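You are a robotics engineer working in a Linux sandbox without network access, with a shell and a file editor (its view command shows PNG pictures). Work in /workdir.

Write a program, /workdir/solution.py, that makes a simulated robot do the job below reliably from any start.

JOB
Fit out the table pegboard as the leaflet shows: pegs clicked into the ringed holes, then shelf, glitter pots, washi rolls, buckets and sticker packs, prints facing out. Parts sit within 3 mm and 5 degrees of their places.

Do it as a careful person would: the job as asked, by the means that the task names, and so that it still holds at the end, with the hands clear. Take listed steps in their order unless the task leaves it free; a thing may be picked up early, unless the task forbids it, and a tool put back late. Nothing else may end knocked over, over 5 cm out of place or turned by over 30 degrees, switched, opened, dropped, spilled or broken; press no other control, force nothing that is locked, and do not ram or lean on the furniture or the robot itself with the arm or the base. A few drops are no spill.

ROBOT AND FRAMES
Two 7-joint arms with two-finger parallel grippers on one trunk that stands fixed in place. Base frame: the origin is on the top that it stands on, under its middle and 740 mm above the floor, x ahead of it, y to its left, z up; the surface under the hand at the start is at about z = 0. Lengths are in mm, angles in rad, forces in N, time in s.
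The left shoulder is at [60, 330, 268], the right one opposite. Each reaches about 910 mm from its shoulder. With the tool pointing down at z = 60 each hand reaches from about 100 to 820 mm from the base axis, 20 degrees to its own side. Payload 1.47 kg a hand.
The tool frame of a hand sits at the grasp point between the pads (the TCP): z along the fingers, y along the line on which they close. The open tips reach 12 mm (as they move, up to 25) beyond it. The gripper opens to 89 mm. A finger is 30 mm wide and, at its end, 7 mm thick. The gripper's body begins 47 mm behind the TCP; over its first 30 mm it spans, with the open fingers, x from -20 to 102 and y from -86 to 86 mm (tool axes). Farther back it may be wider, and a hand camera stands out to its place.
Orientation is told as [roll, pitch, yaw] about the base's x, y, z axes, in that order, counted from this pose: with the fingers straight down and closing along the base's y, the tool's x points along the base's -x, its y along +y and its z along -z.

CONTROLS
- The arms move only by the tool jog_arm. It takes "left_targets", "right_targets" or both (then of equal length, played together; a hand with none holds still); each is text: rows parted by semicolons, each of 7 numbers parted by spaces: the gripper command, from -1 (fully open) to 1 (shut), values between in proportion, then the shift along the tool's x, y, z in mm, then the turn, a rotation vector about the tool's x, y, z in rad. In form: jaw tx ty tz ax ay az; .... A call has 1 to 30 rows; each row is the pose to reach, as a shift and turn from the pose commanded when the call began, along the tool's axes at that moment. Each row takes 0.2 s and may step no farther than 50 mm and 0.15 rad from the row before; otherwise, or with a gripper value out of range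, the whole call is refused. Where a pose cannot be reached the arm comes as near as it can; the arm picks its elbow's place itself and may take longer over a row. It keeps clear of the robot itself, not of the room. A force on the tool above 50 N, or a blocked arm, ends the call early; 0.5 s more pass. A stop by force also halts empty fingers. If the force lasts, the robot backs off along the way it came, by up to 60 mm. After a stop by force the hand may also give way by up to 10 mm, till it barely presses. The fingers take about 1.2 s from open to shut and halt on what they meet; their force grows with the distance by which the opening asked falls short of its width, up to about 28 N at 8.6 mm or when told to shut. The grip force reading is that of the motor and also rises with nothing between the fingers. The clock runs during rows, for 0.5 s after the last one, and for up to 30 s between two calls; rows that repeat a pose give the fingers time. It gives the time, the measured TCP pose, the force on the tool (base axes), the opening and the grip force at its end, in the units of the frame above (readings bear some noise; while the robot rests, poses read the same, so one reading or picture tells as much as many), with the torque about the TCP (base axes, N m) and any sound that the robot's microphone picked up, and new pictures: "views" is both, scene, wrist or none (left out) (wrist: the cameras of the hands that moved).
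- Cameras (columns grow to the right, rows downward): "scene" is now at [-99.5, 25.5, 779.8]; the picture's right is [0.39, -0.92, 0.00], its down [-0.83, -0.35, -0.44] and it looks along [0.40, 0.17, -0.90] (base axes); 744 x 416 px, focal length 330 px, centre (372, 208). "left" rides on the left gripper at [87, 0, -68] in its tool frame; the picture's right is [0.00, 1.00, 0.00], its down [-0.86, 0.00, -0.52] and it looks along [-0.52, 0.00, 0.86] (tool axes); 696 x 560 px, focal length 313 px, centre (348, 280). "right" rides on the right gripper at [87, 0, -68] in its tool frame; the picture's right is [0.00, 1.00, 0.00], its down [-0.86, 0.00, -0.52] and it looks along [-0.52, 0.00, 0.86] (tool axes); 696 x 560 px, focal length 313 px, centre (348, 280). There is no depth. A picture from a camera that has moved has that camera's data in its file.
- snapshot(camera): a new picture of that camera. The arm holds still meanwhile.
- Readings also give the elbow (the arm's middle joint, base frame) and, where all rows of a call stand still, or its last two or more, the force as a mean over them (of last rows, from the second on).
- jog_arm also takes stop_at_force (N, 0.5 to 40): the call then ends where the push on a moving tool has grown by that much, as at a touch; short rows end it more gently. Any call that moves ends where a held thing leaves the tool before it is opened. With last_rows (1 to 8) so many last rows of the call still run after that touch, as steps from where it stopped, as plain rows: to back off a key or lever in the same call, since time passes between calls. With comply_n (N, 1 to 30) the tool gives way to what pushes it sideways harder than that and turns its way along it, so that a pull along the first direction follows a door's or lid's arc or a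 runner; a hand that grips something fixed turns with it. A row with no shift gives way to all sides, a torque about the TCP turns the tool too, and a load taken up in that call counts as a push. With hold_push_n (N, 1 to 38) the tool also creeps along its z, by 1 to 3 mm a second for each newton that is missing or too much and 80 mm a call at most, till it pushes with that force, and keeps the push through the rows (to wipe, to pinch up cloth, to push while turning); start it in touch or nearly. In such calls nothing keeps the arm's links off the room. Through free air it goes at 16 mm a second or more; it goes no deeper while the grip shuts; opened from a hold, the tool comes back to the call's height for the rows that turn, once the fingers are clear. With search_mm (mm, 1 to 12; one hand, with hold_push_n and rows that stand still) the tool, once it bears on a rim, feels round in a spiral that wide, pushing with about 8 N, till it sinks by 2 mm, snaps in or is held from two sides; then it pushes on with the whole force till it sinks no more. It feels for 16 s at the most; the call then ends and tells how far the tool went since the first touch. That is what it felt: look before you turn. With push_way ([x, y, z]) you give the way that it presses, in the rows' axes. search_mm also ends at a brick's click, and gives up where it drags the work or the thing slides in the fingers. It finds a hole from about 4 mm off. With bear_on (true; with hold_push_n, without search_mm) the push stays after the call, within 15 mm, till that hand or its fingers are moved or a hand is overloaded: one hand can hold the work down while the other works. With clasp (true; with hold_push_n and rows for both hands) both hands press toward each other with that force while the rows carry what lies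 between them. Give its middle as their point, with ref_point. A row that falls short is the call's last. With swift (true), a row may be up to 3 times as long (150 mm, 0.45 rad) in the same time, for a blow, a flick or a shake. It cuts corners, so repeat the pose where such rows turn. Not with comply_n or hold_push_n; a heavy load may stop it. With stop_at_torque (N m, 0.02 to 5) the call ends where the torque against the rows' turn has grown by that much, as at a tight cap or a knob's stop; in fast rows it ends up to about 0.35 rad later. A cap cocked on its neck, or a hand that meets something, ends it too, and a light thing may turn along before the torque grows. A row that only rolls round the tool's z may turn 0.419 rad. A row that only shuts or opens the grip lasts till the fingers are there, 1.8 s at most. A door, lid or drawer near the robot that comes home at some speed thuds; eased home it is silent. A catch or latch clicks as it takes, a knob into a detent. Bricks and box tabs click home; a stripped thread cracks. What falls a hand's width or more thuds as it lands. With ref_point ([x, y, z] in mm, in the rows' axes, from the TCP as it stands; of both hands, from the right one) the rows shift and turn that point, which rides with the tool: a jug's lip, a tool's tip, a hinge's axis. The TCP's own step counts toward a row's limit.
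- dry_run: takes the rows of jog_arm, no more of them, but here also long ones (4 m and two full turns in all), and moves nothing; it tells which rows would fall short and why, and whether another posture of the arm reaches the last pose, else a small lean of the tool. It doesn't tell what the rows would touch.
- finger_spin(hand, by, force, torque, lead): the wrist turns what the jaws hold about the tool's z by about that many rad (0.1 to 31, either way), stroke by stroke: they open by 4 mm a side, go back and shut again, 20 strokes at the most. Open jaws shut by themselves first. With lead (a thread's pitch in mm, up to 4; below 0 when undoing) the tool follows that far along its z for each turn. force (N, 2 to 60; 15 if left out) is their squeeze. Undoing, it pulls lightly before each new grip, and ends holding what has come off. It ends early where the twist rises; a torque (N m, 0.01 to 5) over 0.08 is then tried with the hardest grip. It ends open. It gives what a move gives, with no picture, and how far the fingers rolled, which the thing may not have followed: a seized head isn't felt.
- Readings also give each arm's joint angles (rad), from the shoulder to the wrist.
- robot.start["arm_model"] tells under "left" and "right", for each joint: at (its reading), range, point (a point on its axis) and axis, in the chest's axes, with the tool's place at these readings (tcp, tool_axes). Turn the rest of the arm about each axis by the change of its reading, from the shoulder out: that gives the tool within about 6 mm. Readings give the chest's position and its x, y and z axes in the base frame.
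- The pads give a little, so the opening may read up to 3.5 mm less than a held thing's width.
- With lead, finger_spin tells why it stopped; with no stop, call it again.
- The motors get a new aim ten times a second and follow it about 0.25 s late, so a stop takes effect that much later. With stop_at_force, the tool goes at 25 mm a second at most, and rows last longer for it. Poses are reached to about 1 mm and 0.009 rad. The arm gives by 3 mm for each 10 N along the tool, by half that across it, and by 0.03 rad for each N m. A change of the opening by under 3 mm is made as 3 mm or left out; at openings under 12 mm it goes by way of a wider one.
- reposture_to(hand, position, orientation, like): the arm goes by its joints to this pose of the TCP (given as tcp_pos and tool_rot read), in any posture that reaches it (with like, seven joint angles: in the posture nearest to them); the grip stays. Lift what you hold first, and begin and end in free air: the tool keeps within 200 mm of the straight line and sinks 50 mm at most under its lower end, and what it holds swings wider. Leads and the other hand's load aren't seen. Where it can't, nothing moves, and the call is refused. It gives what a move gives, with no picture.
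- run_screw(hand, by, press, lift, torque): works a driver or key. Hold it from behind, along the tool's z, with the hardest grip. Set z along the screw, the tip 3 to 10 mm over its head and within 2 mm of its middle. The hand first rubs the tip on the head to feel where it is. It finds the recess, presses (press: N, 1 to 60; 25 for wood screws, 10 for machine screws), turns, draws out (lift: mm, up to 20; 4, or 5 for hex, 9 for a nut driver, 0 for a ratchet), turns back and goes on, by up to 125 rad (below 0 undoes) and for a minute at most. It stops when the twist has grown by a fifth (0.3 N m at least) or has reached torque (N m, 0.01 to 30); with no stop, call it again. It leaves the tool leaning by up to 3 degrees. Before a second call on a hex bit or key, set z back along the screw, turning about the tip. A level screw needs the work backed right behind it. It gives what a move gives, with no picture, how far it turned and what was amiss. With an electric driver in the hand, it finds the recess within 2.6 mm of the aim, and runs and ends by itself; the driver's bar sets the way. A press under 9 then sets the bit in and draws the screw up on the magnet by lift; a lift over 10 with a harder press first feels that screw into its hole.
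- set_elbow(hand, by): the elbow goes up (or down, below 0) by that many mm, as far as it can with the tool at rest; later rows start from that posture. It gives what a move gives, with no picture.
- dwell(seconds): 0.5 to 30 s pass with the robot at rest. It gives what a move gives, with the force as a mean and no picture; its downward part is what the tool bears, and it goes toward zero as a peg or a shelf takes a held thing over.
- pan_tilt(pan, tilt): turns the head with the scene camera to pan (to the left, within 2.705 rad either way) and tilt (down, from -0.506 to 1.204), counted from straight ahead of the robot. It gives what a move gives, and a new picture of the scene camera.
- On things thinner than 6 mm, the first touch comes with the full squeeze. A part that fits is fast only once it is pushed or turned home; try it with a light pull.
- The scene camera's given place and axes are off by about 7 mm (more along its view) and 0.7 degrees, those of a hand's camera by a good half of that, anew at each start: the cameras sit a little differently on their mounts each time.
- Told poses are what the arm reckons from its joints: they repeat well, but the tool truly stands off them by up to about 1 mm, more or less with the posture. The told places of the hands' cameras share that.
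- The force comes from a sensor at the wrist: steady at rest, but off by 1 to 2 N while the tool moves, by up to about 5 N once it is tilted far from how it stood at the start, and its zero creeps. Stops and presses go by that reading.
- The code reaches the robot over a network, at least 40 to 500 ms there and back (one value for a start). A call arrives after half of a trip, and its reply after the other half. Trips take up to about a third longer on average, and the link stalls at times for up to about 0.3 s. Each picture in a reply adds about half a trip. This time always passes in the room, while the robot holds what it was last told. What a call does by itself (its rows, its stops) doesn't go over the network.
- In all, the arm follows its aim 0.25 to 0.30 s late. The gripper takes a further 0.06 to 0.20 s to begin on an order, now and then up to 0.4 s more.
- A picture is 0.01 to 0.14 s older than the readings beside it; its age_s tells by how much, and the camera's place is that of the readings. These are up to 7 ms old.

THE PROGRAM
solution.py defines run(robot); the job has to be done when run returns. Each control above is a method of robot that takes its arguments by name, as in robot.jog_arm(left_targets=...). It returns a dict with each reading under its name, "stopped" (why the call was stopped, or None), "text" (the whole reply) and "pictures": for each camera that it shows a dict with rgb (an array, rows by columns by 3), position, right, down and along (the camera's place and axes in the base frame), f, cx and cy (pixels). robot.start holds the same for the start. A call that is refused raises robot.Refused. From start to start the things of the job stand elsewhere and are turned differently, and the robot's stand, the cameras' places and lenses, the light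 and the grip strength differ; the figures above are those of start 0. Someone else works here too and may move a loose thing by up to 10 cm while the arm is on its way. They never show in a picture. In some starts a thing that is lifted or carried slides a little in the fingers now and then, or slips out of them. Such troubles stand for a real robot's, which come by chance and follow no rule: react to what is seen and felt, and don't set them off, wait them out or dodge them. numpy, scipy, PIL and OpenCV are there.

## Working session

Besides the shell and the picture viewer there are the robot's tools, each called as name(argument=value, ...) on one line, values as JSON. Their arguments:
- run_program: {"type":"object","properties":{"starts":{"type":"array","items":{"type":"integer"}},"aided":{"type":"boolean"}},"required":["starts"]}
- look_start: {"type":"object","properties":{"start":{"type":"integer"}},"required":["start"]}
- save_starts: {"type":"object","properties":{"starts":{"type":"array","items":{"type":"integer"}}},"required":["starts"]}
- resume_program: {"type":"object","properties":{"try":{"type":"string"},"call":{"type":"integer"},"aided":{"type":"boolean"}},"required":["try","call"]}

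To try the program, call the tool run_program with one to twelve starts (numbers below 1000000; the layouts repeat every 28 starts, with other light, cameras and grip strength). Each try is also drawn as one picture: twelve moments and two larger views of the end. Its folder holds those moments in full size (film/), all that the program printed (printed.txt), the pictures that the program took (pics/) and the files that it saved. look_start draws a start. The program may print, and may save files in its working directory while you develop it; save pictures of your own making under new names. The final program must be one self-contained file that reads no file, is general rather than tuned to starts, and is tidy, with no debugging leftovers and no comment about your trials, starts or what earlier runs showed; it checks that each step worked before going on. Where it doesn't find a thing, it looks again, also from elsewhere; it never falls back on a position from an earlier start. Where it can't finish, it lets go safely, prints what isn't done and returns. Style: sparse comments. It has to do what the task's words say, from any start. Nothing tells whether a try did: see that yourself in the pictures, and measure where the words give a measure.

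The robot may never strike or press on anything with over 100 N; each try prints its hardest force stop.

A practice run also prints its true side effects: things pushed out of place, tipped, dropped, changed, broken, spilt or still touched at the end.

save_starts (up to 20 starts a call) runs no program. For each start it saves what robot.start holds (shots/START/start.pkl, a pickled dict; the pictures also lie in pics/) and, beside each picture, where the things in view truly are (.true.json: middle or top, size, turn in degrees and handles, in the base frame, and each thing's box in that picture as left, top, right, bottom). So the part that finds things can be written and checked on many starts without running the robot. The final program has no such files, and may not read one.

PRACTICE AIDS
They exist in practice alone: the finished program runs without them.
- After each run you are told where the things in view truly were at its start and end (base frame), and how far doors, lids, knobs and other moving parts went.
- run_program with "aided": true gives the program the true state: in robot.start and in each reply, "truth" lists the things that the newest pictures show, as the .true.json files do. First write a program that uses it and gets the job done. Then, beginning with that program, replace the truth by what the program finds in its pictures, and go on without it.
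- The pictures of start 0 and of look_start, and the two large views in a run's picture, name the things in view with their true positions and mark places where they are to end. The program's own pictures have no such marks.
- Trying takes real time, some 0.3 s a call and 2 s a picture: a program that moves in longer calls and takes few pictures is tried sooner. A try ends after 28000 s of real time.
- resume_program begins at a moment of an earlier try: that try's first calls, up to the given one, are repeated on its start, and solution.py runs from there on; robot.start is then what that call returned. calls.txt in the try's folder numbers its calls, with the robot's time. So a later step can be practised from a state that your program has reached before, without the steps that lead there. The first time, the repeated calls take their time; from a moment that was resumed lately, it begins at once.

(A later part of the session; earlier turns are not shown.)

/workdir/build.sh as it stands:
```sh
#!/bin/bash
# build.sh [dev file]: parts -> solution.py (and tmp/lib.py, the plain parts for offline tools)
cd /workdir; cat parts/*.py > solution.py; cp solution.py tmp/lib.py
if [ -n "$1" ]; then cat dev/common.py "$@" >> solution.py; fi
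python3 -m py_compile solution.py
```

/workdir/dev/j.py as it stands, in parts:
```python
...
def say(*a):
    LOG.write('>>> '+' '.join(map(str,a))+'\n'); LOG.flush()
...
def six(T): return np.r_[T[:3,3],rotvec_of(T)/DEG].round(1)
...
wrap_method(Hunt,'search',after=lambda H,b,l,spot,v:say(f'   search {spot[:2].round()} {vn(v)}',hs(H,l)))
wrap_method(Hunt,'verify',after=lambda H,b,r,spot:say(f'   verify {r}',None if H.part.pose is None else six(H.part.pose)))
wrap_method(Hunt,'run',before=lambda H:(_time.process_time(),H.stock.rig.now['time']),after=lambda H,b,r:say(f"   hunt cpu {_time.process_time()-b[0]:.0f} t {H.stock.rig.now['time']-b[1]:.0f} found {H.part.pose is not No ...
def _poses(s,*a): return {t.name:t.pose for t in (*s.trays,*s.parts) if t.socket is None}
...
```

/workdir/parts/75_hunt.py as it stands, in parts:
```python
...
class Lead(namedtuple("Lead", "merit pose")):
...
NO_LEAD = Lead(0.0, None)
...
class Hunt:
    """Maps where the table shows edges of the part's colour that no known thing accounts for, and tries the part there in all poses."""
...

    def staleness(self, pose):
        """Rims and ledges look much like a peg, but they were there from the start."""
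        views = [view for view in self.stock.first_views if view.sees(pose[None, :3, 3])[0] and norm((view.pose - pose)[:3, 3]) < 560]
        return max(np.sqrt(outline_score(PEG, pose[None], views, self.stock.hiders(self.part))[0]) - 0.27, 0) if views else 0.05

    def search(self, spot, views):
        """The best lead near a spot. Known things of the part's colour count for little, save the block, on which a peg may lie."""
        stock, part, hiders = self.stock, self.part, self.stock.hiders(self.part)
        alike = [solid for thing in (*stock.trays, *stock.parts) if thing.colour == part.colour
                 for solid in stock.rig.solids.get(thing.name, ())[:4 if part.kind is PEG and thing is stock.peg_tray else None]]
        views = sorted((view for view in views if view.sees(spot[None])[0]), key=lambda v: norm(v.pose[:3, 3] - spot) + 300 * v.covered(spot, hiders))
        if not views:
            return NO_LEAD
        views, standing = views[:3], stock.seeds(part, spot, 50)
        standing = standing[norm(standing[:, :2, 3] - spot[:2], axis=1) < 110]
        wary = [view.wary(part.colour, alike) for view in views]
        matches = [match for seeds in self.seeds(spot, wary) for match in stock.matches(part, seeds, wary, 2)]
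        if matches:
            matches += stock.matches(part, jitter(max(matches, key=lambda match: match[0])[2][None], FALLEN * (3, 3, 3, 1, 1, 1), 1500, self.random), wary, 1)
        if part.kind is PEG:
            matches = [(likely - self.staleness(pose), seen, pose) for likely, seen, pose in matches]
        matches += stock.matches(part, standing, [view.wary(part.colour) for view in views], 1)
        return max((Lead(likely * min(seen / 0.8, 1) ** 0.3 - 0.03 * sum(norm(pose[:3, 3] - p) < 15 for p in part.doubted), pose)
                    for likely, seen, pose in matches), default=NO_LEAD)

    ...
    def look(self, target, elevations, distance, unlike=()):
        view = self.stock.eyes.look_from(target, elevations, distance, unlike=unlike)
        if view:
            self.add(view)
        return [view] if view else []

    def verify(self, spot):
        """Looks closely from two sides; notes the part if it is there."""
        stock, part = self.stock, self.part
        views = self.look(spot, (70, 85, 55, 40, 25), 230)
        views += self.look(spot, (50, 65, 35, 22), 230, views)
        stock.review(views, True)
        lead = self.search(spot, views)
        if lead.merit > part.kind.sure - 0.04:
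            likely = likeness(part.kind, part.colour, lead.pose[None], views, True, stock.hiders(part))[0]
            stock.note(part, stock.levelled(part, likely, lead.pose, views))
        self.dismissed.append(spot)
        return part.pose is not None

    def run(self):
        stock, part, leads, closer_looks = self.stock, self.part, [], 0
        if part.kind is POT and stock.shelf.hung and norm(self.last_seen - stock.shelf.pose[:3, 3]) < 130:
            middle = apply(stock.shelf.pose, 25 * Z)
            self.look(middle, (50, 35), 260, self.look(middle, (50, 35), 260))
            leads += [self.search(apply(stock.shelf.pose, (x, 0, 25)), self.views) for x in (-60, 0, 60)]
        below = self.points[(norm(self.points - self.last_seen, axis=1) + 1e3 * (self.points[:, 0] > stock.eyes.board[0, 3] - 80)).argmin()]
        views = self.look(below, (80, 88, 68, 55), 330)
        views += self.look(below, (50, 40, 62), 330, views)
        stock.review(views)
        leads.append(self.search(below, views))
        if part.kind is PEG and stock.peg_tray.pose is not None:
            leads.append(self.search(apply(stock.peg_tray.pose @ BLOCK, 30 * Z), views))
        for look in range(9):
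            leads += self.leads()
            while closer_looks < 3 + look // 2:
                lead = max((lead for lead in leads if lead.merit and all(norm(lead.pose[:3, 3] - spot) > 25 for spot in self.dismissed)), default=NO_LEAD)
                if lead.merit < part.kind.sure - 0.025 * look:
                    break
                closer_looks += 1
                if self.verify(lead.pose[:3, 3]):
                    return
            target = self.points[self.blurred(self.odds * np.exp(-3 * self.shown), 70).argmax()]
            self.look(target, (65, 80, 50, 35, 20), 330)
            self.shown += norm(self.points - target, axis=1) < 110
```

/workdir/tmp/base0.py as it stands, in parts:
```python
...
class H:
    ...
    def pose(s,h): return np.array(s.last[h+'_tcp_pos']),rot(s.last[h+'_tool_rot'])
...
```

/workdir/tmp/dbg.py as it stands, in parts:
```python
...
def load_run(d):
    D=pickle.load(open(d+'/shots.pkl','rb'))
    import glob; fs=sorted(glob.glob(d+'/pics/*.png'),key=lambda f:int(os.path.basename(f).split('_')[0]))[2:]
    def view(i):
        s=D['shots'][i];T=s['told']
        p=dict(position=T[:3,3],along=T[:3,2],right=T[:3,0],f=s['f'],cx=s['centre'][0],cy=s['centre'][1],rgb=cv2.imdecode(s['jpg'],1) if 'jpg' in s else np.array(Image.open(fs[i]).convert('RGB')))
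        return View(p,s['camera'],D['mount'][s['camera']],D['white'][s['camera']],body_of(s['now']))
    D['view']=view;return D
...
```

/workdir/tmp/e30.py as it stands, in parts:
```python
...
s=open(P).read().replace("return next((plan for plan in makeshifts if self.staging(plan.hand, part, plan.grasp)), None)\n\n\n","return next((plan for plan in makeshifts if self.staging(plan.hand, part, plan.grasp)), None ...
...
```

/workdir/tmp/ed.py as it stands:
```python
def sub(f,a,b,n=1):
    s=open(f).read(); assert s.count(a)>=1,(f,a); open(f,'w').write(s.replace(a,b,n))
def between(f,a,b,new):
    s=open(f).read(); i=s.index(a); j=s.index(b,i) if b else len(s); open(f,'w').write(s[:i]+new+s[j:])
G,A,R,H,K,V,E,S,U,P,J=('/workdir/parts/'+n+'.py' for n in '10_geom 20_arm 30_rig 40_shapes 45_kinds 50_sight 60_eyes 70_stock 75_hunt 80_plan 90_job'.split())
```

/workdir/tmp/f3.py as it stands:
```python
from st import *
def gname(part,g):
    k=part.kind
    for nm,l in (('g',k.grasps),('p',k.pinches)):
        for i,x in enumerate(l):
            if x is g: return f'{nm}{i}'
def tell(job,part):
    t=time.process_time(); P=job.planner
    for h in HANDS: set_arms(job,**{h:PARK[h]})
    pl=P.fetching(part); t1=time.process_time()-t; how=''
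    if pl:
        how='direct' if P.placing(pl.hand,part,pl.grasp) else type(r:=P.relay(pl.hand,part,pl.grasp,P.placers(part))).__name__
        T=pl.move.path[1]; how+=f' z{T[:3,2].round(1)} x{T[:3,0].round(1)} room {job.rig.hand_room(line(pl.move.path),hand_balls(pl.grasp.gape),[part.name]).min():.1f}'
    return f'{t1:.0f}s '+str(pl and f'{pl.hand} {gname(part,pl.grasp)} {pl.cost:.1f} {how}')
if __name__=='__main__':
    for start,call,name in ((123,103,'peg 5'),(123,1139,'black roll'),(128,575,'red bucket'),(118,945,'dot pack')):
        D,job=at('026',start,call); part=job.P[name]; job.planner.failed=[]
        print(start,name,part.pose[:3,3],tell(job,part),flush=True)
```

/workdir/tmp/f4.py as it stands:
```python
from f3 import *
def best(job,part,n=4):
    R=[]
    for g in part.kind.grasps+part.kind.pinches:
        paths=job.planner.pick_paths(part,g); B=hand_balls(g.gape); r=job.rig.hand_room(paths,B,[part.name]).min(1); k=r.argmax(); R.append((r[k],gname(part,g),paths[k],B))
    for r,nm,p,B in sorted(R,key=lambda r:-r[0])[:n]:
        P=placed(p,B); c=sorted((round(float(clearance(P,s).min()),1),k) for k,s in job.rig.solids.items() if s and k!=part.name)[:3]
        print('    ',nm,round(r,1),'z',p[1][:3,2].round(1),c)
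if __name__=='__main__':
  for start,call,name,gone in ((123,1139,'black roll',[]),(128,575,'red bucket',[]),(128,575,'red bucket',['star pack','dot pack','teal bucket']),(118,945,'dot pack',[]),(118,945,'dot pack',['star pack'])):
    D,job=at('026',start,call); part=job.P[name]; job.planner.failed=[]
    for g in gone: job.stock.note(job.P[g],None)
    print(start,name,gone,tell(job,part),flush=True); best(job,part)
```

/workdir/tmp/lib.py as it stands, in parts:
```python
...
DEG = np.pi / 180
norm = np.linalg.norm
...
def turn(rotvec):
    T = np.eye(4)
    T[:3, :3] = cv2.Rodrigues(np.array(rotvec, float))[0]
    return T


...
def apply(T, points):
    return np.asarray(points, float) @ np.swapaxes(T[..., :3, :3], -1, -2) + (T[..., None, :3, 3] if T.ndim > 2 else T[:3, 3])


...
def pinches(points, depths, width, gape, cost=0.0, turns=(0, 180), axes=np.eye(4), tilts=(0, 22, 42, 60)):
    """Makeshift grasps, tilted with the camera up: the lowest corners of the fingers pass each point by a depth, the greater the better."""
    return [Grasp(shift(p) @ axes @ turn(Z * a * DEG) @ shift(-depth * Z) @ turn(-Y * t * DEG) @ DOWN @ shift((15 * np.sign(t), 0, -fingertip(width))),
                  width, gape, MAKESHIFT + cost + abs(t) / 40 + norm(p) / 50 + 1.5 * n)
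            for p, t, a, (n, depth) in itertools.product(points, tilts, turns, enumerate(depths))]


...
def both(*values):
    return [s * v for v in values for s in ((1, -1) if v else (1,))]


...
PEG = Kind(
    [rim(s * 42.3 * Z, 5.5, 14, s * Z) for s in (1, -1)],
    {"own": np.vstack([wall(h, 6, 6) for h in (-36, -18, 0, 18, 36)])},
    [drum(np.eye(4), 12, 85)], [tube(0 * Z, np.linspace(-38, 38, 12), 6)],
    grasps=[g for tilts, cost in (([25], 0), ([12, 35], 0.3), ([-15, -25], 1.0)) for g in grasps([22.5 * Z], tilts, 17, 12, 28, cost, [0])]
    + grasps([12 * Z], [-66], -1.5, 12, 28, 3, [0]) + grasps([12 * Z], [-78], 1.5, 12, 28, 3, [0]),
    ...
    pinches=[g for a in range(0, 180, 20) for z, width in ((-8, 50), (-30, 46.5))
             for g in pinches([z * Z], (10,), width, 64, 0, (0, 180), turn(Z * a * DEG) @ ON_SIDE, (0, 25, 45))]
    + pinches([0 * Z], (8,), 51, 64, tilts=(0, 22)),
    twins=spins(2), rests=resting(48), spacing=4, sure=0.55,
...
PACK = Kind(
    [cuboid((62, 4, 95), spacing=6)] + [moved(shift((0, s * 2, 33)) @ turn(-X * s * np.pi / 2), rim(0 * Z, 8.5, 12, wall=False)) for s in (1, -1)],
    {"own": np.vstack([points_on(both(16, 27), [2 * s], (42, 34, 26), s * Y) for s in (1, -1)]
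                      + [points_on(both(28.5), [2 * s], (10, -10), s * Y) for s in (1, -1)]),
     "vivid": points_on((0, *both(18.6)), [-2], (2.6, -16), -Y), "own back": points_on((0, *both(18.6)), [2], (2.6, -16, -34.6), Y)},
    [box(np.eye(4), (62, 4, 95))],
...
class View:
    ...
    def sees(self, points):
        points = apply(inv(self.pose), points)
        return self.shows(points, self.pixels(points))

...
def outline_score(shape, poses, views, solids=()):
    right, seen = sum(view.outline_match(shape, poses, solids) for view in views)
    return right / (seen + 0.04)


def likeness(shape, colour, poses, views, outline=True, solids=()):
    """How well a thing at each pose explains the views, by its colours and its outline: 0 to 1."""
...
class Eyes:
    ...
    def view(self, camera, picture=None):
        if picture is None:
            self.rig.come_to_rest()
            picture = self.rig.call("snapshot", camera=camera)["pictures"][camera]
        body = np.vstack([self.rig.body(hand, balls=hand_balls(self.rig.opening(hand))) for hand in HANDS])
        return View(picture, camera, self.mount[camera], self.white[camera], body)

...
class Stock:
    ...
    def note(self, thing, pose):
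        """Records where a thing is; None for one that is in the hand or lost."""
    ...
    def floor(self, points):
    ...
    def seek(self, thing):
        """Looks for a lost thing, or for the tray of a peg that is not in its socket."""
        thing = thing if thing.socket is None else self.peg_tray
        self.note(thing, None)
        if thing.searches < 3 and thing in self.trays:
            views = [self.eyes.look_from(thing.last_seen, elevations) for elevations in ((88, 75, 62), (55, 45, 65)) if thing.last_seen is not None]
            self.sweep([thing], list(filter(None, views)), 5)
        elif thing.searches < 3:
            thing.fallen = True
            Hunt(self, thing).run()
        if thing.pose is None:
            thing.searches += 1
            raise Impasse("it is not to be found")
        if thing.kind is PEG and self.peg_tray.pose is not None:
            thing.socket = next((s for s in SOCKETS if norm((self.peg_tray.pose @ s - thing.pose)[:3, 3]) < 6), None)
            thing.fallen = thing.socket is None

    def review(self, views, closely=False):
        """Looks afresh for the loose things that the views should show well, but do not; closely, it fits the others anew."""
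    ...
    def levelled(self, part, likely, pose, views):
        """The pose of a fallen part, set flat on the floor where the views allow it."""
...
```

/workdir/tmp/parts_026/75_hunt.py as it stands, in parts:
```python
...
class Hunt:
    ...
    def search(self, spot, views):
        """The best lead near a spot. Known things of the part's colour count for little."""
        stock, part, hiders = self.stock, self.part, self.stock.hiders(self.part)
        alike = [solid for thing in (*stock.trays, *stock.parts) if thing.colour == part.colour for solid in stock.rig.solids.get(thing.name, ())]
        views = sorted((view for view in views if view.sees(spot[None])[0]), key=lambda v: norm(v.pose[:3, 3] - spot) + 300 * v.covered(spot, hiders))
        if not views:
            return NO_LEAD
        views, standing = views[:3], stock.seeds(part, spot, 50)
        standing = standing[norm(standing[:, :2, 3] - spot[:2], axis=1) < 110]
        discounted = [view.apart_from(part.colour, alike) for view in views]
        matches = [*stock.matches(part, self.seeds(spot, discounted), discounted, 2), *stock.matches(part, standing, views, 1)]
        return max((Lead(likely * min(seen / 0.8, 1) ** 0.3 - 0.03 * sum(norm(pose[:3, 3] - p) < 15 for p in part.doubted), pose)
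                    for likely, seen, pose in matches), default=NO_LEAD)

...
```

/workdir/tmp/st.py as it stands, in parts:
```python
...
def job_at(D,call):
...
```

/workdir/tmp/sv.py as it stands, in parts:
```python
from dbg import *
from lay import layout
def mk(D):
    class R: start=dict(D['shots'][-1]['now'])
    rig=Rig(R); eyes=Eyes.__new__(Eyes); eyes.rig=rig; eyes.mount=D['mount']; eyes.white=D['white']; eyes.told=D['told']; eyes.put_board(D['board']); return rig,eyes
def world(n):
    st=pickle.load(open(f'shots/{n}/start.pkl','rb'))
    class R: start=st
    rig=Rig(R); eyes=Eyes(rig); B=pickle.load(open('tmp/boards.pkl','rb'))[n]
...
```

```bash
cd /workdir && export OMP_NUM_THREADS=1 && cat > tmp/e.py <<'EOF'
from ed import *
between(U,'''    def staleness''','''    def search''','''    def suspicion(self, pose, views):
        """Rims and ledges look much like a peg, but were there from the start; they pass for a pack's edges only from one side."""
        stock, kind, hiders = self.stock, self.part.kind, self.stock.hiders(self.part)
        if kind is PEG:
            views = [view for view in stock.first_views if view.sees(pose[None, :3, 3])[0] and norm((view.pose - pose)[:3, 3]) < 560]
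            return max(np.sqrt(outline_score(PEG, pose[None], views, hiders)[0]) - 0.27, 0) if views else 0.05
        if kind is PACK:
            *_, second, best = sorted([0, *(outline_score(PACK, pose[None], [view], hiders)[0] for view in views)])
            points = apply(pose, PACK.edges[:, :3])
            return 0.16 * max(0.75 - second / (best + 0.01), 0) + 0.015 * np.clip(np.median(stock.floor(points) - points[:, 2]) - 2, 0, 10)
        return 0

''')
sub(U,'''        if part.kind is PEG:
            matches = [(likely - self.staleness(pose), seen, pose) for likely, seen, pose in matches]
''','''        matches = [(likely - self.suspicion(pose, views), seen, pose) for likely, seen, pose in matches]
''')
between(U,'''    def verify''','''    def run''','''    def verify(self, spot):
        """Looks closely from two sides."""
        stock, part = self.stock, self.part
        views = self.look(spot, (70, 85, 55, 40, 25), 230)
        views += self.look(spot, (50, 65, 35, 22), 230, views)
        stock.review(views, True)
        self.dismissed.append(spot)
        lead = self.search(spot, views)
        if lead.merit < part.kind.sure - 0.04:
            return NO_LEAD
        likely = likeness(part.kind, part.colour, lead.pose[None], views, True, stock.hiders(part))[0]
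        return Lead(lead.merit, stock.levelled(part, likely, lead.pose, views))

''')
sub(U,'''        stock, part, leads, closer_looks = self.stock, self.part, [], 0
''','''        """The part's pose, or None. A pack, which is easily mistaken, is taken early only where it shows clearly."""
        stock, part, leads, closer_looks, best = self.stock, self.part, [], 0, NO_LEAD
''')
between(U,'''                if self.verify(lead''','''            target = self.points[self.blurred''','''                best = max(best, self.verify(lead.pose[:3, 3]))
                if best.merit > bar:
                    break
            if best.merit > bar:
                break
''')
sub(U,'''            leads += self.leads()
''','''            leads += self.leads()
            bar = 0.74 - 0.05 * look if part.kind is PACK else 0
''')
sub(U,'''            self.shown += norm(self.points - target, axis=1) < 110''','''            self.shown += norm(self.points - target, axis=1) < 110
        return best.pose''')
sub(S,'''            Hunt(self, thing).run()
''','''            self.note(thing, Hunt(self, thing).run())
''')
sub(U,'''            while closer_looks < 3 + look // 2:''','''            while closer_looks < 3 + look // 2 and best.merit <= bar:''')
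sub(U,'''                if best.merit > bar:
                    break
            if best''','''            if best''')
sub('/workdir/dev/j.py',"""say(f'   verify {r}',None if H.part.pose is None else six(H.part.pose))""","""say(f'   verify {r.merit:.2f}',None if r.pose is None else six(r.pose))""")
sub('/workdir/dev/j.py',"""found {H.part.pose is not None}""","""found {r is not None}""")
EOF
python tmp/e.py && ./build.sh && sed -n '/def run/,$p' parts/75_hunt.py && grep -n "verify\|found" tmp/dr.py; (ALL=1 timeout 500 python tmp/hs.py pack > tmp/o1.txt 2>&1 & sed -i 's/apart_from/wary/g' tmp/pg3.py; timeout 500 python tmp/pg3.py > tmp/o2.txt 2>&1; wait); cat tmp/o1.txt; tail -30 tmp/o2.txt
```

```text
    def run(self):
        """The part's pose, or None. A pack, which is easily mistaken, is taken early only where it shows clearly."""
        stock, part, leads, closer_looks, best = self.stock, self.part, [], 0, NO_LEAD
        if part.kind is POT and stock.shelf.hung and norm(self.last_seen - stock.shelf.pose[:3, 3]) < 130:
            middle = apply(stock.shelf.pose, 25 * Z)
            self.look(middle, (50, 35), 260, self.look(middle, (50, 35), 260))
            leads += [self.search(apply(stock.shelf.pose, (x, 0, 25)), self.views) for x in (-60, 0, 60)]
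        below = self.points[(norm(self.points - self.last_seen, axis=1) + 1e3 * (self.points[:, 0] > stock.eyes.board[0, 3] - 80)).argmin()]
        views = self.look(below, (80, 88, 68, 55), 330)
        views += self.look(below, (50, 40, 62), 330, views)
        stock.review(views)
        leads.append(self.search(below, views))
        if part.kind is PEG and stock.peg_tray.pose is not None:
            leads.append(self.search(apply(stock.peg_tray.pose @ BLOCK, 30 * Z), views))
        for look in range(9):
            leads += self.leads()
            bar = 0.74 - 0.05 * look if part.kind is PACK else 0
            while closer_looks < 3 + look // 2 and best.merit <= bar:
                lead = max((lead for lead in leads if lead.merit and all(norm(lead.pose[:3, 3] - spot) > 25 for spot in self.dismissed)), default=NO_LEAD)
                if lead.merit < part.kind.sure - 0.025 * look:
                    break
                closer_looks += 1
                best = max(best, self.verify(lead.pose[:3, 3]))
            if best.merit > bar:
                break
            target = self.points[self.blurred(self.odds * np.exp(-3 * self.shown), 70).argmax()]
            self.look(target, (65, 80, 50, 35, 20), 330)
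            self.shown += norm(self.points - target, axis=1) < 110
        return best.pose
1:# dr.py RUN: one line per drop: where, natural?, found where, picks and troubles till the next part
12:            if k.startswith('verify True'): ev.append('@'+','.join(str(round(float(x))) for x in k[13:-1].split()[:3]))
13:            elif k.startswith('verify F'): ev.append('x')
113 dot pack v92 [441. -78.  54.] tilt 0 ['0.55/ 72', '0.59/ 95']
118 dot pack v153 [ 484. -331.   21.] tilt 84 ['0.83/  4', '0.83/  4']
119 star pack v54 [ 382. -450.   35.] tilt 61 ['0.71/  2', '0.72/  2']
121 star pack v66 [422. 309.   2.] tilt 90 ['0.82/  1', '0.82/  1']
126 star pack v120 [523.  30.   2.] tilt 90 ['0.83/  1', '0.83/  1']
126 star pack v130 [339.  74.   2.] tilt 90 ['0.83/  1', '0.83/  1']
133 star pack v143 [ 455. -189.   49.] tilt 27 ['0.67/ 62', '0.66/ 73']
141 star pack v107 [496.  61.   2.] tilt 90 ['0.84/  3', '0.85/  4']
144 star pack v113 [ 491. -459.   20.] tilt 97 ['0.61/  4', '0.61/  6']
145 dot pack v136 [522. -69.  13.] tilt 92 ['0.82/  2', '0.82/  2']
150 star pack v177 [484. 141.   8.] tilt 91 ['0.74/  2', '0.74/  2']
155 star pack v90 [443. -19.  69.] tilt 7 ['0.65/  1', '0.64/  1']
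158 dot pack v76 [ 411. -235.   10.] tilt 98 ['0.85/  2', '0.85/  3']
161 star pack v83 [449.  -8.  31.] tilt 90 ['0.54/  1', '0.59/  5']
165 star pack v161 [430. 106.   2.] tilt 90 ['0.88/  3', '0.88/  3']
26 30 cpu 4.0
```

```bash
cd /workdir && export OMP_NUM_THREADS=1 && cat tmp/f6.py; cat tmp/dr.py; head -20 tmp/pg3.py; for s in 147 150 161; do grep -n "bucket" runs/027_start$s/log.txt | grep -i "slide\|drop\|pick" | head -8; done
```

```text
# coverage of fetching for synthetic fallen poses near the board. f6.py seed n lo hi
from f4 import *
import glob
rng=np.random.default_rng(int(sys.argv[1])); runs=sorted(glob.glob('runs/024_start*')); lo,hi=map(float,sys.argv[3:5])
for n in range(int(sys.argv[2])):
    d=runs[rng.integers(len(runs))]; D=load_run(d); c=[c for c,st in D['states'].items() if st['hold']]; job=job_at(D,c[rng.integers(len(c))])
    part=job.hold.part; job.rig.load[job.hold.hand]=NO_LOAD; job.hold=None; s=job.stock; k=part.kind; job.planner.failed=[]
    if len(sys.argv)>5 and sys.argv[5] not in part.name: continue
    for _ in range(200):
        rest=k.stands[rng.integers(len(k.stands))]; p=apply(job.eyes.board,(rng.uniform(lo,hi),np.clip(part.place[1,3]*(k is not POT)+140*(k is POT)+rng.normal(0,90),-330,330),-100)); p[2]=s.floor(p[None])[0]
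        pose=shift(p)@turn(Z*rng.uniform(0,7))@rest
        if clearance(placed(pose,k.load*(1,1,1,.8)),job.rig.room(('floors',)))>0: break
    else: continue
    part.fallen=True; s.note(part,k.squared(pose)); r=tell(job,part)
    r.endswith('None') and print(d[-2:],part.name,apply(inv(job.eyes.board),p)[:2].round(),'axis',pose[:3,2].round(1),r[:40],flush=True)
    if r.endswith('None'):
        for it in range(3):
            t=time.process_time(); m=job.planner.sliding(part)
            if not m: print('     no slide',f'{time.process_time()-t:.0f}s'); break
            v=(m.path[2]-m.path[1])[:3,3]; s.note(part,shift(v)@part.pose); r=tell(job,part)
            print('     slide',v.round(),'z',m.path[1][:3,2].round(1),f'{time.process_time()-t:.0f}s',r[:30])
            if not r.endswith('None'): break
# dr.py RUN: one line per drop: where, natural?, found where, picks and troubles till the next part
import sys,glob,re
for d in sorted(glob.glob(f'runs/{sys.argv[1]}_start*')):
    A=open(d+'/log.txt').read().split('\n'); L=[re.sub(r'\s+',' ',l[4:]).replace('[ ','[').strip() for l in A if l.startswith('>>>')]
    for i,l in enumerate(L):
        m=re.search(r'DROP (.*) #(\d+) at \[(.*)\] hung (\w+)',l)
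        if not m: continue
        nat='dev' if any('dev drop' in k for k in L[i-3:i]) else 'NAT'
        ev=[]
        for k in L[i+1:]:
            if k.startswith(('DROP','END','inspect')) or re.match(r'(pick|mend|press) ',k) and m[1] not in k: break
            if k.startswith('verify True'): ev.append('@'+','.join(str(round(float(x))) for x in k[13:-1].split()[:3]))
            elif k.startswith('verify F'): ev.append('x')
            elif k.startswith('pick'): ev.append(k.split()[-1])
            elif k.startswith('slide '): ev.append('SL')
            elif k.startswith('forced'): ev.append('f')
            elif k.startswith('mend'): ev.append('mend')
            elif k.startswith('hand_over'): ev.append('H')
            elif k.startswith('set_down'): ev.append('S')
            elif k.startswith('place'): ev.append('P')
            elif k.startswith('!trouble'): ev.append('!'+k.split()[-1])
            elif k.startswith('check '+m[1]) and 'done True' in k or k.startswith('seat 1'): ev.append('OK')
        print(d[-3:],nat,m[1],m[3].replace('.',''),'hung' if m[4]=='True' else '',' '.join(ev)[:190])
from st import *
E=pickle.load(open('tmp/pegv.pkl','rb')); C={**pickle.load(open('tmp/pegc_a.pkl','rb')),**pickle.load(open('tmp/pegc_b.pkl','rb'))}; last=None
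for n in map(int,sys.argv[1:]):
    e=E[n]
    if e['run']!=last: D=load_run(e['run']); old=[D['view'](i).sketch() for i in range(1,13) if D['shots'][i]['call']<min(D['states'])+1]; last=e['run']
    job=job_at(D,e['call']); s=job.stock; part=job.P[e['name']]; part.fallen=True; part.socket=None; s.first_views=old; part.doubted=[]
    for t in (*s.trays,*s.parts): s.note(t,C[n]['poses'][t.name])
    views=[D['view'](i) for i in e['views']]; H=Hunt(s,part); t=time.process_time()
    f=lambda l:f'{l.merit:.2f} {l.pose[:3,3].round() if l.merit else ""}'
    print(n,e['run'][-3:],'spot',f(H.search(np.r_[e['spot'],10],views)),'| block',f(H.search(apply(s.peg_tray.pose@BLOCK,30*Z),views)),f'{time.process_time()-t:.0f}s',flush=True)
1:>>> DROPS {'teal roll': 1, 'teal bucket': 1, 'star pack': 1, 'shelf': 0, 'pink pot': 0, 'peg 4': 1, 'peg 8': 1}
1128:>>> pick teal bucket t2645 #836 right cost 10.4 g21
1167:>>>   DROP teal bucket #870 at [ 430. -190.  148.] hung False
1213:>>> slide teal bucket t2820 #906 right cost 1.3 from [ 485. -266.   30.] by [-28.  42.   0.] tool z [ 0.6  -0.6  -0.53] est-true [-3.7  1.   4.9] yaw 42 tilt 85
1251:>>> pick teal bucket t2904 #935 left cost 14.2 p51
1302:>>> pick teal bucket t3014 #973 left cost 11.9 p51
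1315:>>> pick teal bucket t3049 #983 left cost 13.8 p55
1367:>>> pick teal bucket t3143 #1023 left cost 11.9 p51
1:>>> DROPS {'black roll': 0, 'red bucket': 1, 'star pack': 0, 'shelf': 1, 'pink pot': 1, 'peg 1': 1, 'peg 7': 0}
1110:>>> pick red bucket t2372 #848 right cost 4.2 g6
1148:>>>   DROP red bucket #881 at [479.  18. 146.] hung False
1176:>>> slide red bucket t2496 #899 left cost 0.6 from [541.  41.  25.] by [-21.  14.   0.] tool z [ 0.28 -0.66 -0.69] est-true [ 0.7 -1.2  0. ] yaw 133 tilt 85
1234:>>> slide red bucket t2613 #939 right cost 3.0 from [541.  41.  26.] by [-25.  -5.   0.] tool z [ 0.28 -0.66 -0.69] est-true [ 0.5 -1.   1. ] yaw 132 tilt 85
1:>>> DROPS {'pink roll': 0, 'red bucket': 1, 'star pack': 0, 'peg 8': 0}
388:>>> pick red bucket t732 #300 right cost 6.3 g21
430:>>>   DROP red bucket #335 at [ 478. -183.  145.] hung False
456:>>> slide red bucket t879 #351 right cost 1.6 from [ 466. -194.   59.] by [47. 71.  0.] tool z [ 0.51 -0.51 -0.69] est-true [-1.1 -1.5  1.7] yaw -87 tilt 12
506:>>> slide red bucket t989 #384 right cost 0.3 from [ 544. -158.   25.] by [-21.  14.   0.] tool z [ 0.6  -0.6  -0.53] est-true [-1.  -0.8 -0.4] yaw -32 tilt 85
```

```bash
cd /workdir && export OMP_NUM_THREADS=1 && cat > tmp/e.py <<'EOF'
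from ed import *
sub(K,'''ON_SIDE, (0, 25, 45))]
    + pinches([0 * Z], (8,), 51, 64, tilts=(0, 22)),''','''ON_SIDE, (0, 25, 45, 60))]
    + [g for a in both(0, 18, 36) for s in (1, -1)
       for g in pinches([-19 * Z], (-11 - a * a / 260,), 58, 70, 1, axes=turn(Z * a * DEG) @ turn(X * s * np.pi / 2), tilts=(0,))]
    + pinches([0 * Z], (8,), 51, 64, tilts=(0, 22)),''')
sub('/workdir/tmp/dr.py',"""if k.startswith('verify True'): ev.append('@'+','.join(str(round(float(x))) for x in k[13:-1].split()[:3]))
            elif k.startswith('verify F'): ev.append('x')""","""if k.startswith('verify 0.00'): ev.append('x')
            elif k.startswith('verify '): ev.append(k[8:11]+'@'+','.join(str(round(float(x))) for x in k[13:-1].split()[:3]))""")
EOF
python tmp/e.py && ./build.sh && cat tmp/f4.py | head -20; cat > tmp/f7.py <<'EOF'
from f4 import *
for start,call,name in ((147,906,'teal bucket'),(150,899,'red bucket'),(161,351,'red bucket'),(161,384,'red bucket')):
    D=load_run(f'runs/027_start{start}'); job=job_at(D,min(c for c in D['states'] if c>call-0) if 0 else call); p=job.P[name]
    ms=[m for s in D['shots'] if call-1<=s['call']<=call+1 for m in s.get('marks',[])]
    L=[l for l in open(f'runs/027_start{start}/log.txt') if l.startswith('>>>    verify True')]
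    if p.pose is None:
        c=min(c for c in D['states'] if c>call); print('nopose'); continue
    print(start,call,p.pose[:3].round(2).tolist(),tell(job,p),flush=True)
EOF
timeout 500 python tmp/f7.py; (timeout 400 python tmp/f6.py 1 200 -75 -35 bucket > tmp/o1.txt 2>&1 & timeout 400 python tmp/f6.py 2 200 -75 -35 bucket > tmp/o2.txt 2>&1; wait); cat tmp/o1.txt tmp/o2.txt
```

```text
from f3 import *
def best(job,part,n=4):
    R=[]
    for g in part.kind.grasps+part.kind.pinches:
        paths=job.planner.pick_paths(part,g); B=hand_balls(g.gape); r=job.rig.hand_room(paths,B,[part.name]).min(1); k=r.argmax(); R.append((r[k],gname(part,g),paths[k],B))
    for r,nm,p,B in sorted(R,key=lambda r:-r[0])[:n]:
        P=placed(p,B); c=sorted((round(float(clearance(P,s).min()),1),k) for k,s in job.rig.solids.items() if s and k!=part.name)[:3]
        print('    ',nm,round(r,1),'z',p[1][:3,2].round(1),c)
if __name__=='__main__':
  for start,call,name,gone in ((123,1139,'black roll',[]),(128,575,'red bucket',[]),(128,575,'red bucket',['star pack','dot pack','teal bucket']),(118,945,'dot pack',[]),(118,945,'dot pack',['star pack'])):
    D,job=at('026',start,call); part=job.P[name]; job.planner.failed=[]
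    for g in gone: job.stock.note(job.P[g],None)
    print(start,name,gone,tell(job,part),flush=True); best(job,part)
147 906 [[0.6, -0.54, 0.59, 485.27], [0.56, -0.25, -0.79, -266.01], [0.58, 0.8, 0.16, 29.95]] 1s right p152 9.5 Move z[ 0.3  0.1 -0.9] x[-0.7 -0.6 -0.3] room 6.9
150 899 [[-0.58, -0.43, 0.69, 540.71], [0.63, 0.29, 0.72, 40.84], [-0.51, 0.85, 0.1, 25.03]] 1s None
161 351 [[-0.06, -0.98, -0.2, 465.9], [1.0, -0.06, -0.0, -193.5], [-0.01, -0.2, 0.98, 58.75]] 1s right p166 8.1 Move z[ 0.2  0.4 -0.9] x[-0.1  0.9  0.4] room 1.5
161 384 [[-0.68, 0.44, 0.59, 544.18], [0.43, -0.41, 0.8, -158.12], [0.59, 0.8, 0.09, 24.49]] 1s None
63 red bucket [-54. -19.] axis [ 0.6 -0.8  0.1] 1s None
     slide [-83.  17.   0.] z [ 0.5 -0.  -0.8] 3s 1s left g10 3.0 Move z[-0.   0
68 red bucket [ -49. -142.] axis [ 0.8 -0.6  0.1] 1s None
     slide [-71.  47.   0.] z [ 0.8 -0.3 -0.5] 2s 1s right p112 6.8 Move z[ 0.1 
63 red bucket [ -65. -193.] axis [0. 0. 1.] 1s None
     slide [14. 21.  0.] z [ 0.5 -0.2 -0.8] 2s 1s None
     no slide 0s
68 red bucket [ -72. -149.] axis [-0.6  0.8  0.1] 1s None
     no slide 0s
68 red bucket [ -57. -150.] axis [ 0.1 -1.   0.1] 1s None
     no slide 0s
60 red bucket [ -50. -129.] axis [0. 0. 1.] 1s None
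     slide [ -5. -25.   0.] z [ 0.2 -0.1 -1. ] 2s 1s None
     no slide 0s
63 red bucket [ -61. -207.] axis [0. 0. 1.] 1s None
     slide [10. 49.  0.] z [ 0.4 -0.4 -0.8] 1s 1s None
     no slide 0s
69 red bucket [ -37. -120.] axis [-0.5  0.8  0.1] 1s None
     slide [-14. -21.   0.] z [ 0.7 -0.  -0.7] 2s 1s None
     slide [-14. -21.   0.] z [ 0.8 -0.3 -0.5] 2s 1s None
     no slide 0s
56 red bucket [ -53. -150.] axis [-0.9 -0.3  0.1] 1s None
     slide [-10. -49.   0.] z [ 0.8 -0.3 -0.5] 2s 1s None
     no slide 0s
60 teal bucket [ -43. -190.] axis [0. 0. 1.] 1s None
     slide [-14.  21.   0.] z [ 0.4 -0.4 -0.8] 2s 1s None
     no slide 0s
75 red bucket [ -42. -159.] axis [0. 0. 1.] 1s None
     no slide 0s
63 red bucket [ -54. -132.] axis [-0.7 -0.7  0.1] 1s None
     slide [ -5. -25.   0.] z [ 0.4 -0.4 -0.8] 2s 1s None
     no slide 0s
63 red bucket [ -73. -117.] axis [-1.  -0.1  0.1] 1s None
     slide [-71.  47.   0.] z [ 0.5 -0.  -0.8] 1s 0s right g0 10.8 direct z[ 0.7
56 teal bucket [ -36. -145.] axis [0. 0. 1.] 1s Nonebash:  8537 Killed                     timeout 400 python tmp/f6.py 2 200 -75 -35 bucket > tmp/o2.txt 2>&1
```

```bash
cd /workdir && export OMP_NUM_THREADS=1 && cat > tmp/f7.py <<'EOF'
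from f4 import *
for start,call,name in ((150,899,'red bucket'),(161,384,'red bucket')):
    D=load_run(f'runs/027_start{start}'); job=job_at(D,call); p=job.P[name]
    print(start,call,job.eyes.board[:3,3],tell(job,p),flush=True); best(job,p,5); print({t.name:t.pose[:3,3].round().tolist() for t in (*job.stock.trays,*job.stock.parts) if t.pose is not None and norm(t.pose[:3,3]-p.pose[:3,3])<220})
EOF
sed -i 's/^    if r.endswith(.None.):$/    if r.endswith("None"):\n        best(job,part,2)\n        if os.environ.get("NS"): continue/; 1a import os' tmp/f6.py; timeout 500 python tmp/f7.py; NS=1 timeout 400 python tmp/f6.py 1 150 -75 -35 bucket
```

```text
150 899 [574.84 229.29 100.02] 1s None
     p107 -7.8 z [ 0.4  0.4 -0.9] [(-7.8, 'dot pack'), (-4.2, 'peg 5'), (-2.9, 'star pack')]
     p163 -10.2 z [ 0.7 -0.6 -0.4] [(-10.2, 'dot pack'), (0.8, 'rack tray'), (8.0, 'floors')]
     p160 -10.2 z [ 0.7 -0.6 -0.4] [(-10.2, 'dot pack'), (0.8, 'rack tray'), (8.0, 'floors')]
     p144 -10.6 z [ 0.4 -0.3 -0.9] [(-10.6, 'peg 5'), (-9.2, 'dot pack'), (11.8, 'rack tray')]
     p147 -10.6 z [ 0.4 -0.3 -0.9] [(-10.6, 'peg 5'), (-9.2, 'dot pack'), (11.8, 'rack tray')]
{'rack tray': [344.0, -43.0, -0.0], 'peg 5': [551.0, 19.0, 170.0], 'teal bucket': [385.0, -107.0, 54.0], 'red bucket': [541.0, 41.0, 25.0], 'star pack': [447.0, -97.0, 55.0], 'dot pack': [445.0, 14.0, 53.0]}
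161 384 [574.31  28.9   99.89] 1s None
     p35 -7.3 z [ 0.5  0.3 -0.8] [(-7.3, 'peg 5'), (-6.7, 'board'), (-5.0, 'dot pack')]
     p43 -11.7 z [ 0.5  0.3 -0.8] [(-11.7, 'dot pack'), (1.5, 'star pack'), (5.9, 'board')]
     p59 -13.0 z [ 0.2  0.5 -0.9] [(-13.0, 'board'), (-2.4, 'dot pack'), (-1.4, 'surroundings')]
     p42 -17.8 z [-0.  -0.4 -0.9] [(-17.8, 'board'), (-8.2, 'peg 5'), (1.8, 'rack tray')]
     p53 -18.4 z [ 0.4  0.7 -0.6] [(-18.4, 'peg 5'), (-8.8, 'star pack'), (-5.3, 'board')]
{'rack tray': [344.0, -240.0, 0.0], 'peg 5': [549.0, -181.0, 170.0], 'red bucket': [544.0, -158.0, 24.0], 'star pack': [444.0, -296.0, 53.0], 'dot pack': [445.0, -186.0, 54.0]}
63 red bucket [-54. -19.] axis [ 0.6 -0.8  0.1] 1s None
     p87 5.4 z [ 0.6 -0.6 -0.4] [(5.4, 'teal roll'), (6.0, 'peg 3'), (8.9, 'floors')]
     p95 0.6 z [ 0.6 -0.6 -0.4] [(0.6, 'peg 3'), (7.6, 'floors'), (10.4, 'teal roll')]
68 red bucket [ -49. -142.] axis [ 0.8 -0.6  0.1] 1s None
     p135 -3.9 z [ 0.8 -0.4 -0.4] [(-3.9, 'rack tray'), (-1.9, 'teal bucket'), (3.1, 'floors')]
     p133 -5.6 z [ 0.8 -0.2 -0.6] [(-5.6, 'teal bucket'), (-4.1, 'dot pack'), (-2.5, 'peg 4')]
63 red bucket [ -65. -193.] axis [0. 0. 1.] 1s None
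     p166 -4.2 z [ 0.2 -0.3 -0.9] [(-4.2, 'dot pack'), (-3.1, 'board'), (-2.7, 'peg 5')]
     p167 -4.2 z [ 0.2 -0.3 -0.9] [(-4.2, 'dot pack'), (-3.1, 'board'), (-2.7, 'peg 5')]
68 red bucket [ -72. -149.] axis [-0.6  0.8  0.1] 1s None
     p28 -7.3 z [ 0.6 -0.4 -0.7] [(-7.3, 'dot pack'), (-1.0, 'rack tray'), (-0.8, 'teal bucket')]
     p30 -9.1 z [ 0.6 -0.6 -0.5] [(-9.1, 'teal bucket'), (-3.8, 'rack tray'), (-0.5, 'dot pack')]
68 red bucket [ -57. -150.] axis [ 0.1 -1.   0.1] 1s None
     p157 -1.9 z [ 0.6  0.  -0.8] [(-1.9, 'teal bucket'), (-0.8, 'dot pack'), (22.1, 'peg 4')]
     p158 -1.9 z [ 0.6  0.  -0.8] [(-1.9, 'teal bucket'), (-0.8, 'dot pack'), (22.1, 'peg 4')]
60 red bucket [ -50. -129.] axis [0. 0. 1.] 1s None
     p4 -6.8 z [ 0.7 -0.  -0.7] [(-6.8, 'teal bucket'), (-0.7, 'dot pack'), (3.3, 'rack tray')]
     p46 -7.3 z [ 0.4  0.3 -0.9] [(-7.3, 'dot pack'), (-5.2, 'peg 5'), (6.6, 'floors')]
63 red bucket [ -61. -207.] axis [0. 0. 1.] 1s None
     p68 -9.3 z [ 0.1  0.7 -0.7] [(-9.3, 'surroundings'), (-5.3, 'board'), (-5.1, 'dot pack')]
     p100 -10.8 z [ 0.4 -0.6 -0.7] [(-10.8, 'dot pack'), (-6.4, 'teal bucket'), (8.9, 'rack tray')]
69 red bucket [ -37. -120.] axis [-0.5  0.8  0.1] 1s None
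     p163 -9.5 z [ 0.5  0.4 -0.8] [(-9.5, 'peg 5'), (-9.4, 'dot pack'), (-8.0, 'board')]
     p160 -9.5 z [ 0.5  0.4 -0.8] [(-9.5, 'peg 5'), (-9.4, 'dot pack'), (-8.0, 'board')]
56 red bucket [ -53. -150.] axis [-0.9 -0.3  0.1] 1s None
     p92 -5.3 z [ 0.7  0.1 -0.7] [(-5.3, 'dot pack'), (-3.1, 'board'), (-1.7, 'teal bucket')]
     g3 -8.9 z [ 0.5  0.2 -0.9] [(-8.9, 'dot pack'), (1.6, 'peg 5'), (4.9, 'teal bucket')]
```

```bash
cd /workdir && export OMP_NUM_THREADS=1 && cat tmp/mock.py | head -60; ./build.sh dev/j.py && (timeout 500 python tmp/mock.py 14 'peg 1,peg 2,peg 3,teal roll' 2>&1 | tail -20); cat log.txt | grep '>>>' | tail -30
```

```text
import sys,os,pickle,time; sys.path.insert(0,'tmp'); sys.path.insert(0,'.')
n=int(sys.argv[1]); kinds=sys.argv[2].split(',')
import sv
rig0,eyes0,S0=sv.world(n); st=pickle.load(open(f'shots/{n}/start.pkl','rb'))
os.chdir('tmp/mock'); exec(open('../../solution.py').read())
class Robot:
    class Refused(Exception): pass
    def __init__(s):
        s.q={h:np.array(st[h+'_joint angles']) for h in HANDS}; s.w=dict.fromkeys(HANDS,89.); s.t=0; s.start={**st,**s.read()}
        s.cam={h:eyes0.told[h] for h in HANDS}; s.start['pictures']={**st['pictures'],**{h:s.pic(h) for h in HANDS}}
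    def read(s,text=''):
        r=dict(time=s.t,stopped=None,text=text)
        for h in HANDS:
            T=links(h,s.q[h])[3]; r.update({h+'_tcp_pos':T[:3,3].round(1).tolist(),h+'_tool_rot':Rotation.from_matrix(T[:3,:3]@LEVEL_TOOL).as_euler('xyz').tolist(),h+'_joint angles':s.q[h].round(3).tolist(),h+'_opening':s.w[h],h+'_contact_force':[0,0,0]})
        return r
    def pic(s,h):
        T=links(h,s.q[h])[3]@s.cam[h]; return {**st['pictures'][h],'position':T[:3,3],'right':T[:3,0],'along':T[:3,2]}
    def jog_arm(s,**a):
        for h in HANDS:
            if h+'_targets' in a:
                rows=np.array([r.split() for r in a[h+'_targets'].split(';')],float); T=links(h,s.q[h])[3]
                assert len(rows)<=30; d=np.diff(np.vstack([0*rows[:1],rows]),axis=0); assert norm(d[:,1:4],axis=1).max()<50
                s.q[h]=follow(h,s.q[h][None],line([T]+[T@nudge(r[1:]) for r in rows],15,.05))[0][0,-1]; s.w[h]=(1-rows[-1,0])*44.5; s.t+=.2*len(rows)+.7
        return s.read('heard: snap' if 'hold_push_n' in a and np.random.rand()<.6 else '')
    def reposture_to(s,hand,position,orientation,like): s.q[hand]=np.array(like); s.t+=3; return s.read()
    def dwell(s,seconds): s.t+=seconds; return s.read()
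    def snapshot(s,camera): return dict(pictures={camera:s.pic(camera)},text='')
def survey(S):
    S.eyes.put_board(eyes0.board)
    for t,u in zip([*S.trays,*S.parts],[*S0.trays,*S0.parts]): S.note(t,u.pose)
    for p in S.parts:
        if p.pose is None or not any(k in p.name for k in kinds): p.socket=None; p.hung=p.done=True; S.note(p,S.goal(p) if p.kind is PEG else None)
Stock.survey=survey
def keepstate(cls,name,result):
    f=getattr(cls,name)
    def g(self,*a):
        j=JOBS[0]; s=state(j); f(self,*a); restore(j,s); return result(self,*a)
    setattr(cls,name,g)
keepstate(Stock,'confirm',lambda *a:True); keepstate(Stock,'review',lambda *a:None); keepstate(Job,'measure',lambda *a:None)
def chk(j,p,v): p.done=p.mends>0; return True
keepstate(Job,'check',chk)
Job.grips=lambda *a:True; Eyes.sight=lambda *a,**k:None
_seat=Job.seat
_feel=Job.feel
def feel(j,h,path,*a): return _feel(j,h,path,*a) or (j.hold is None and j.rig.asked[h]==0)
Job.feel=feel
dump=lambda *a,**k:None
def _sk(S,t): raise KeyboardInterrupt
Stock.seek=_sk
Stock.find=lambda *a:False
Job.inspect=(lambda f:lambda j:([setattr(p,'done',False) or setattr(p,'needs',[j.stock.peg_tray]) for p in j.stock.parts if p.pose is None],f(j)))(Job.inspect)
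run(Robot())
Not done: shelf (what it rests on is not in place).
Not done: gold pot (what it rests on is not in place).
Not done: pink pot (what it rests on is not in place).
Not done: blue pot (what it rests on is not in place).
Not done: black roll (what it rests on is not in place).
Not done: pink roll (what it rests on is not in place).
Not done: teal bucket (what it rests on is not in place).
Not done: red bucket (what it rests on is not in place).
Not done: star pack (what it rests on is not in place).
Not done: dot pack (what it rests on is not in place).
```

```bash
cd /workdir && grep '>>>' tmp/mock/log.txt | cut -c1-150 | tail -40; cp -r parts tmp/parts_028
```

```text
>>> pick peg 3 t194 #87 left cost 3.0 g0
>>>   confirm v12l False L0.14 moved [0. 0. 0.] no truth
>>>  place t213 #97 cost 1.8
>>>   slid v13l True L0.21 arm [0. 0. 0.] no truth
>>>   measure v14l,15r L0.11 slide [-0. -0. -0. -0. -0. -0.] arm [0. 0. 0.] w 0.0 no truth
>>>   measure v16l,17r L0.12 slide [-0. -0. -0. -0. -0. -0.] arm [0. 0. 0.] w 0.0 no truth
>>>   !trouble the hole was not found back_out
>>>  place t248 #119 cost 0.1
>>>   measure v18l,19r L0.11 slide [-0. -0. -0. -0. -0. -0.] arm [0. 0. 0.] w 0.0 no truth
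>>>   measure v20l,21r L0.11 slide [-0.  0. -0.  0.  0.  0.] arm [0. 0. 0.] w 0.0 no truth
>>>   !trouble the hole was not found back_out
>>>  place t283 #139 cost 0.1
>>>   measure v22l,23r L0.11 slide [-0. -0. -0.  0.  0. -0.] arm [0. 0. 0.] w 0.0 no truth
>>>   measure v24l,25r L0.12 slide [-0. -0. -0.  0.  0. -0.] arm [0. 0. 0.] w 0.0 no truth
>>>   !trouble the hole was not found back_out
>>>  place t323 #161 cost 0.1
>>>   measure v26l,27r L0.11 slide [-0.  0. -0.  0.  0.  0.] arm [0. 0. 0.] w 0.0 no truth
>>>   seat 1 [-21.   0.   0.] [0 0 0]
>>> pick teal roll t356 #175 right cost 8.0 p6
>>>   confirm v28r,29r False L0.16 moved [0. 0. 0.] no truth
>>>    search [ 226. -356.] v28r,29r 0.48 [ 218. -378.   23.] no truth
>>>    search [ 138. -348.] v28r,29r 0.54 [ 170. -377.   22.] no truth
>>>    search [ 282. -368.] v28r,29r 0.54 [ 220. -379.   24.] no truth
>>>  set_down t396 #194 cost 0.6
>>>   measure v30r,31l L0.10 slide [ 0.  0. -0. -0.  0. -0.] arm [0. 0. 0.] w 31.999950000000002 no truth
>>> pick teal roll t419 #206 right cost 3.4 g0
>>>   confirm v32r,33r False L0.16 moved [0. 0. 0.] no truth
>>>    search [130. 140.] v32r,33r 0.26 [118. 139.  17.] no truth
>>>    search [366. -36.] v32r,33r 0.59 [354. -56.  24.] no truth
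>>>    search [290. -36.] v32r,33r 0.46 [282. -36.  30.] no truth
>>>  place t448 #222 cost 2.2
>>>   measure v34r,35l L0.10 slide [ 0. -0. -0.  0. -0.  0.] arm [0. 0. 0.] w 31.999950000000002 no truth
>>>   check teal roll v36r,37l False L0.16 done False off [0. 0. 0. 0. 0. 0.] no truth
>>> mend teal roll t477 #242 right cost 1.1 g0
>>>   check teal roll v38r,39l False L0.15 done False off [0. 0. 0. 0. 0. 0.] no truth
>>>   measure v40r,41l L0.17 slide [-0.  0. -0.  0.  0.  0.] arm [0. 0. 0.] w 31.999950000000002 no truth
>>>   check teal roll v42r,43l False L0.15 done False off [0. 0. 0. 0. 0. 0.] no truth
>>> inspect t517 #273
>>>   check teal roll v44l,45l False L0.15 done False off [0. 0. 0. 0. 0. 0.] no truth
>>> END 574.2000000000005 cpu 53 rss 285 board [576.  80. 100.] ['shelf', 'gold pot', 'pink pot', 'blue pot', 'black roll', 'pink roll', 'teal bucket'
```

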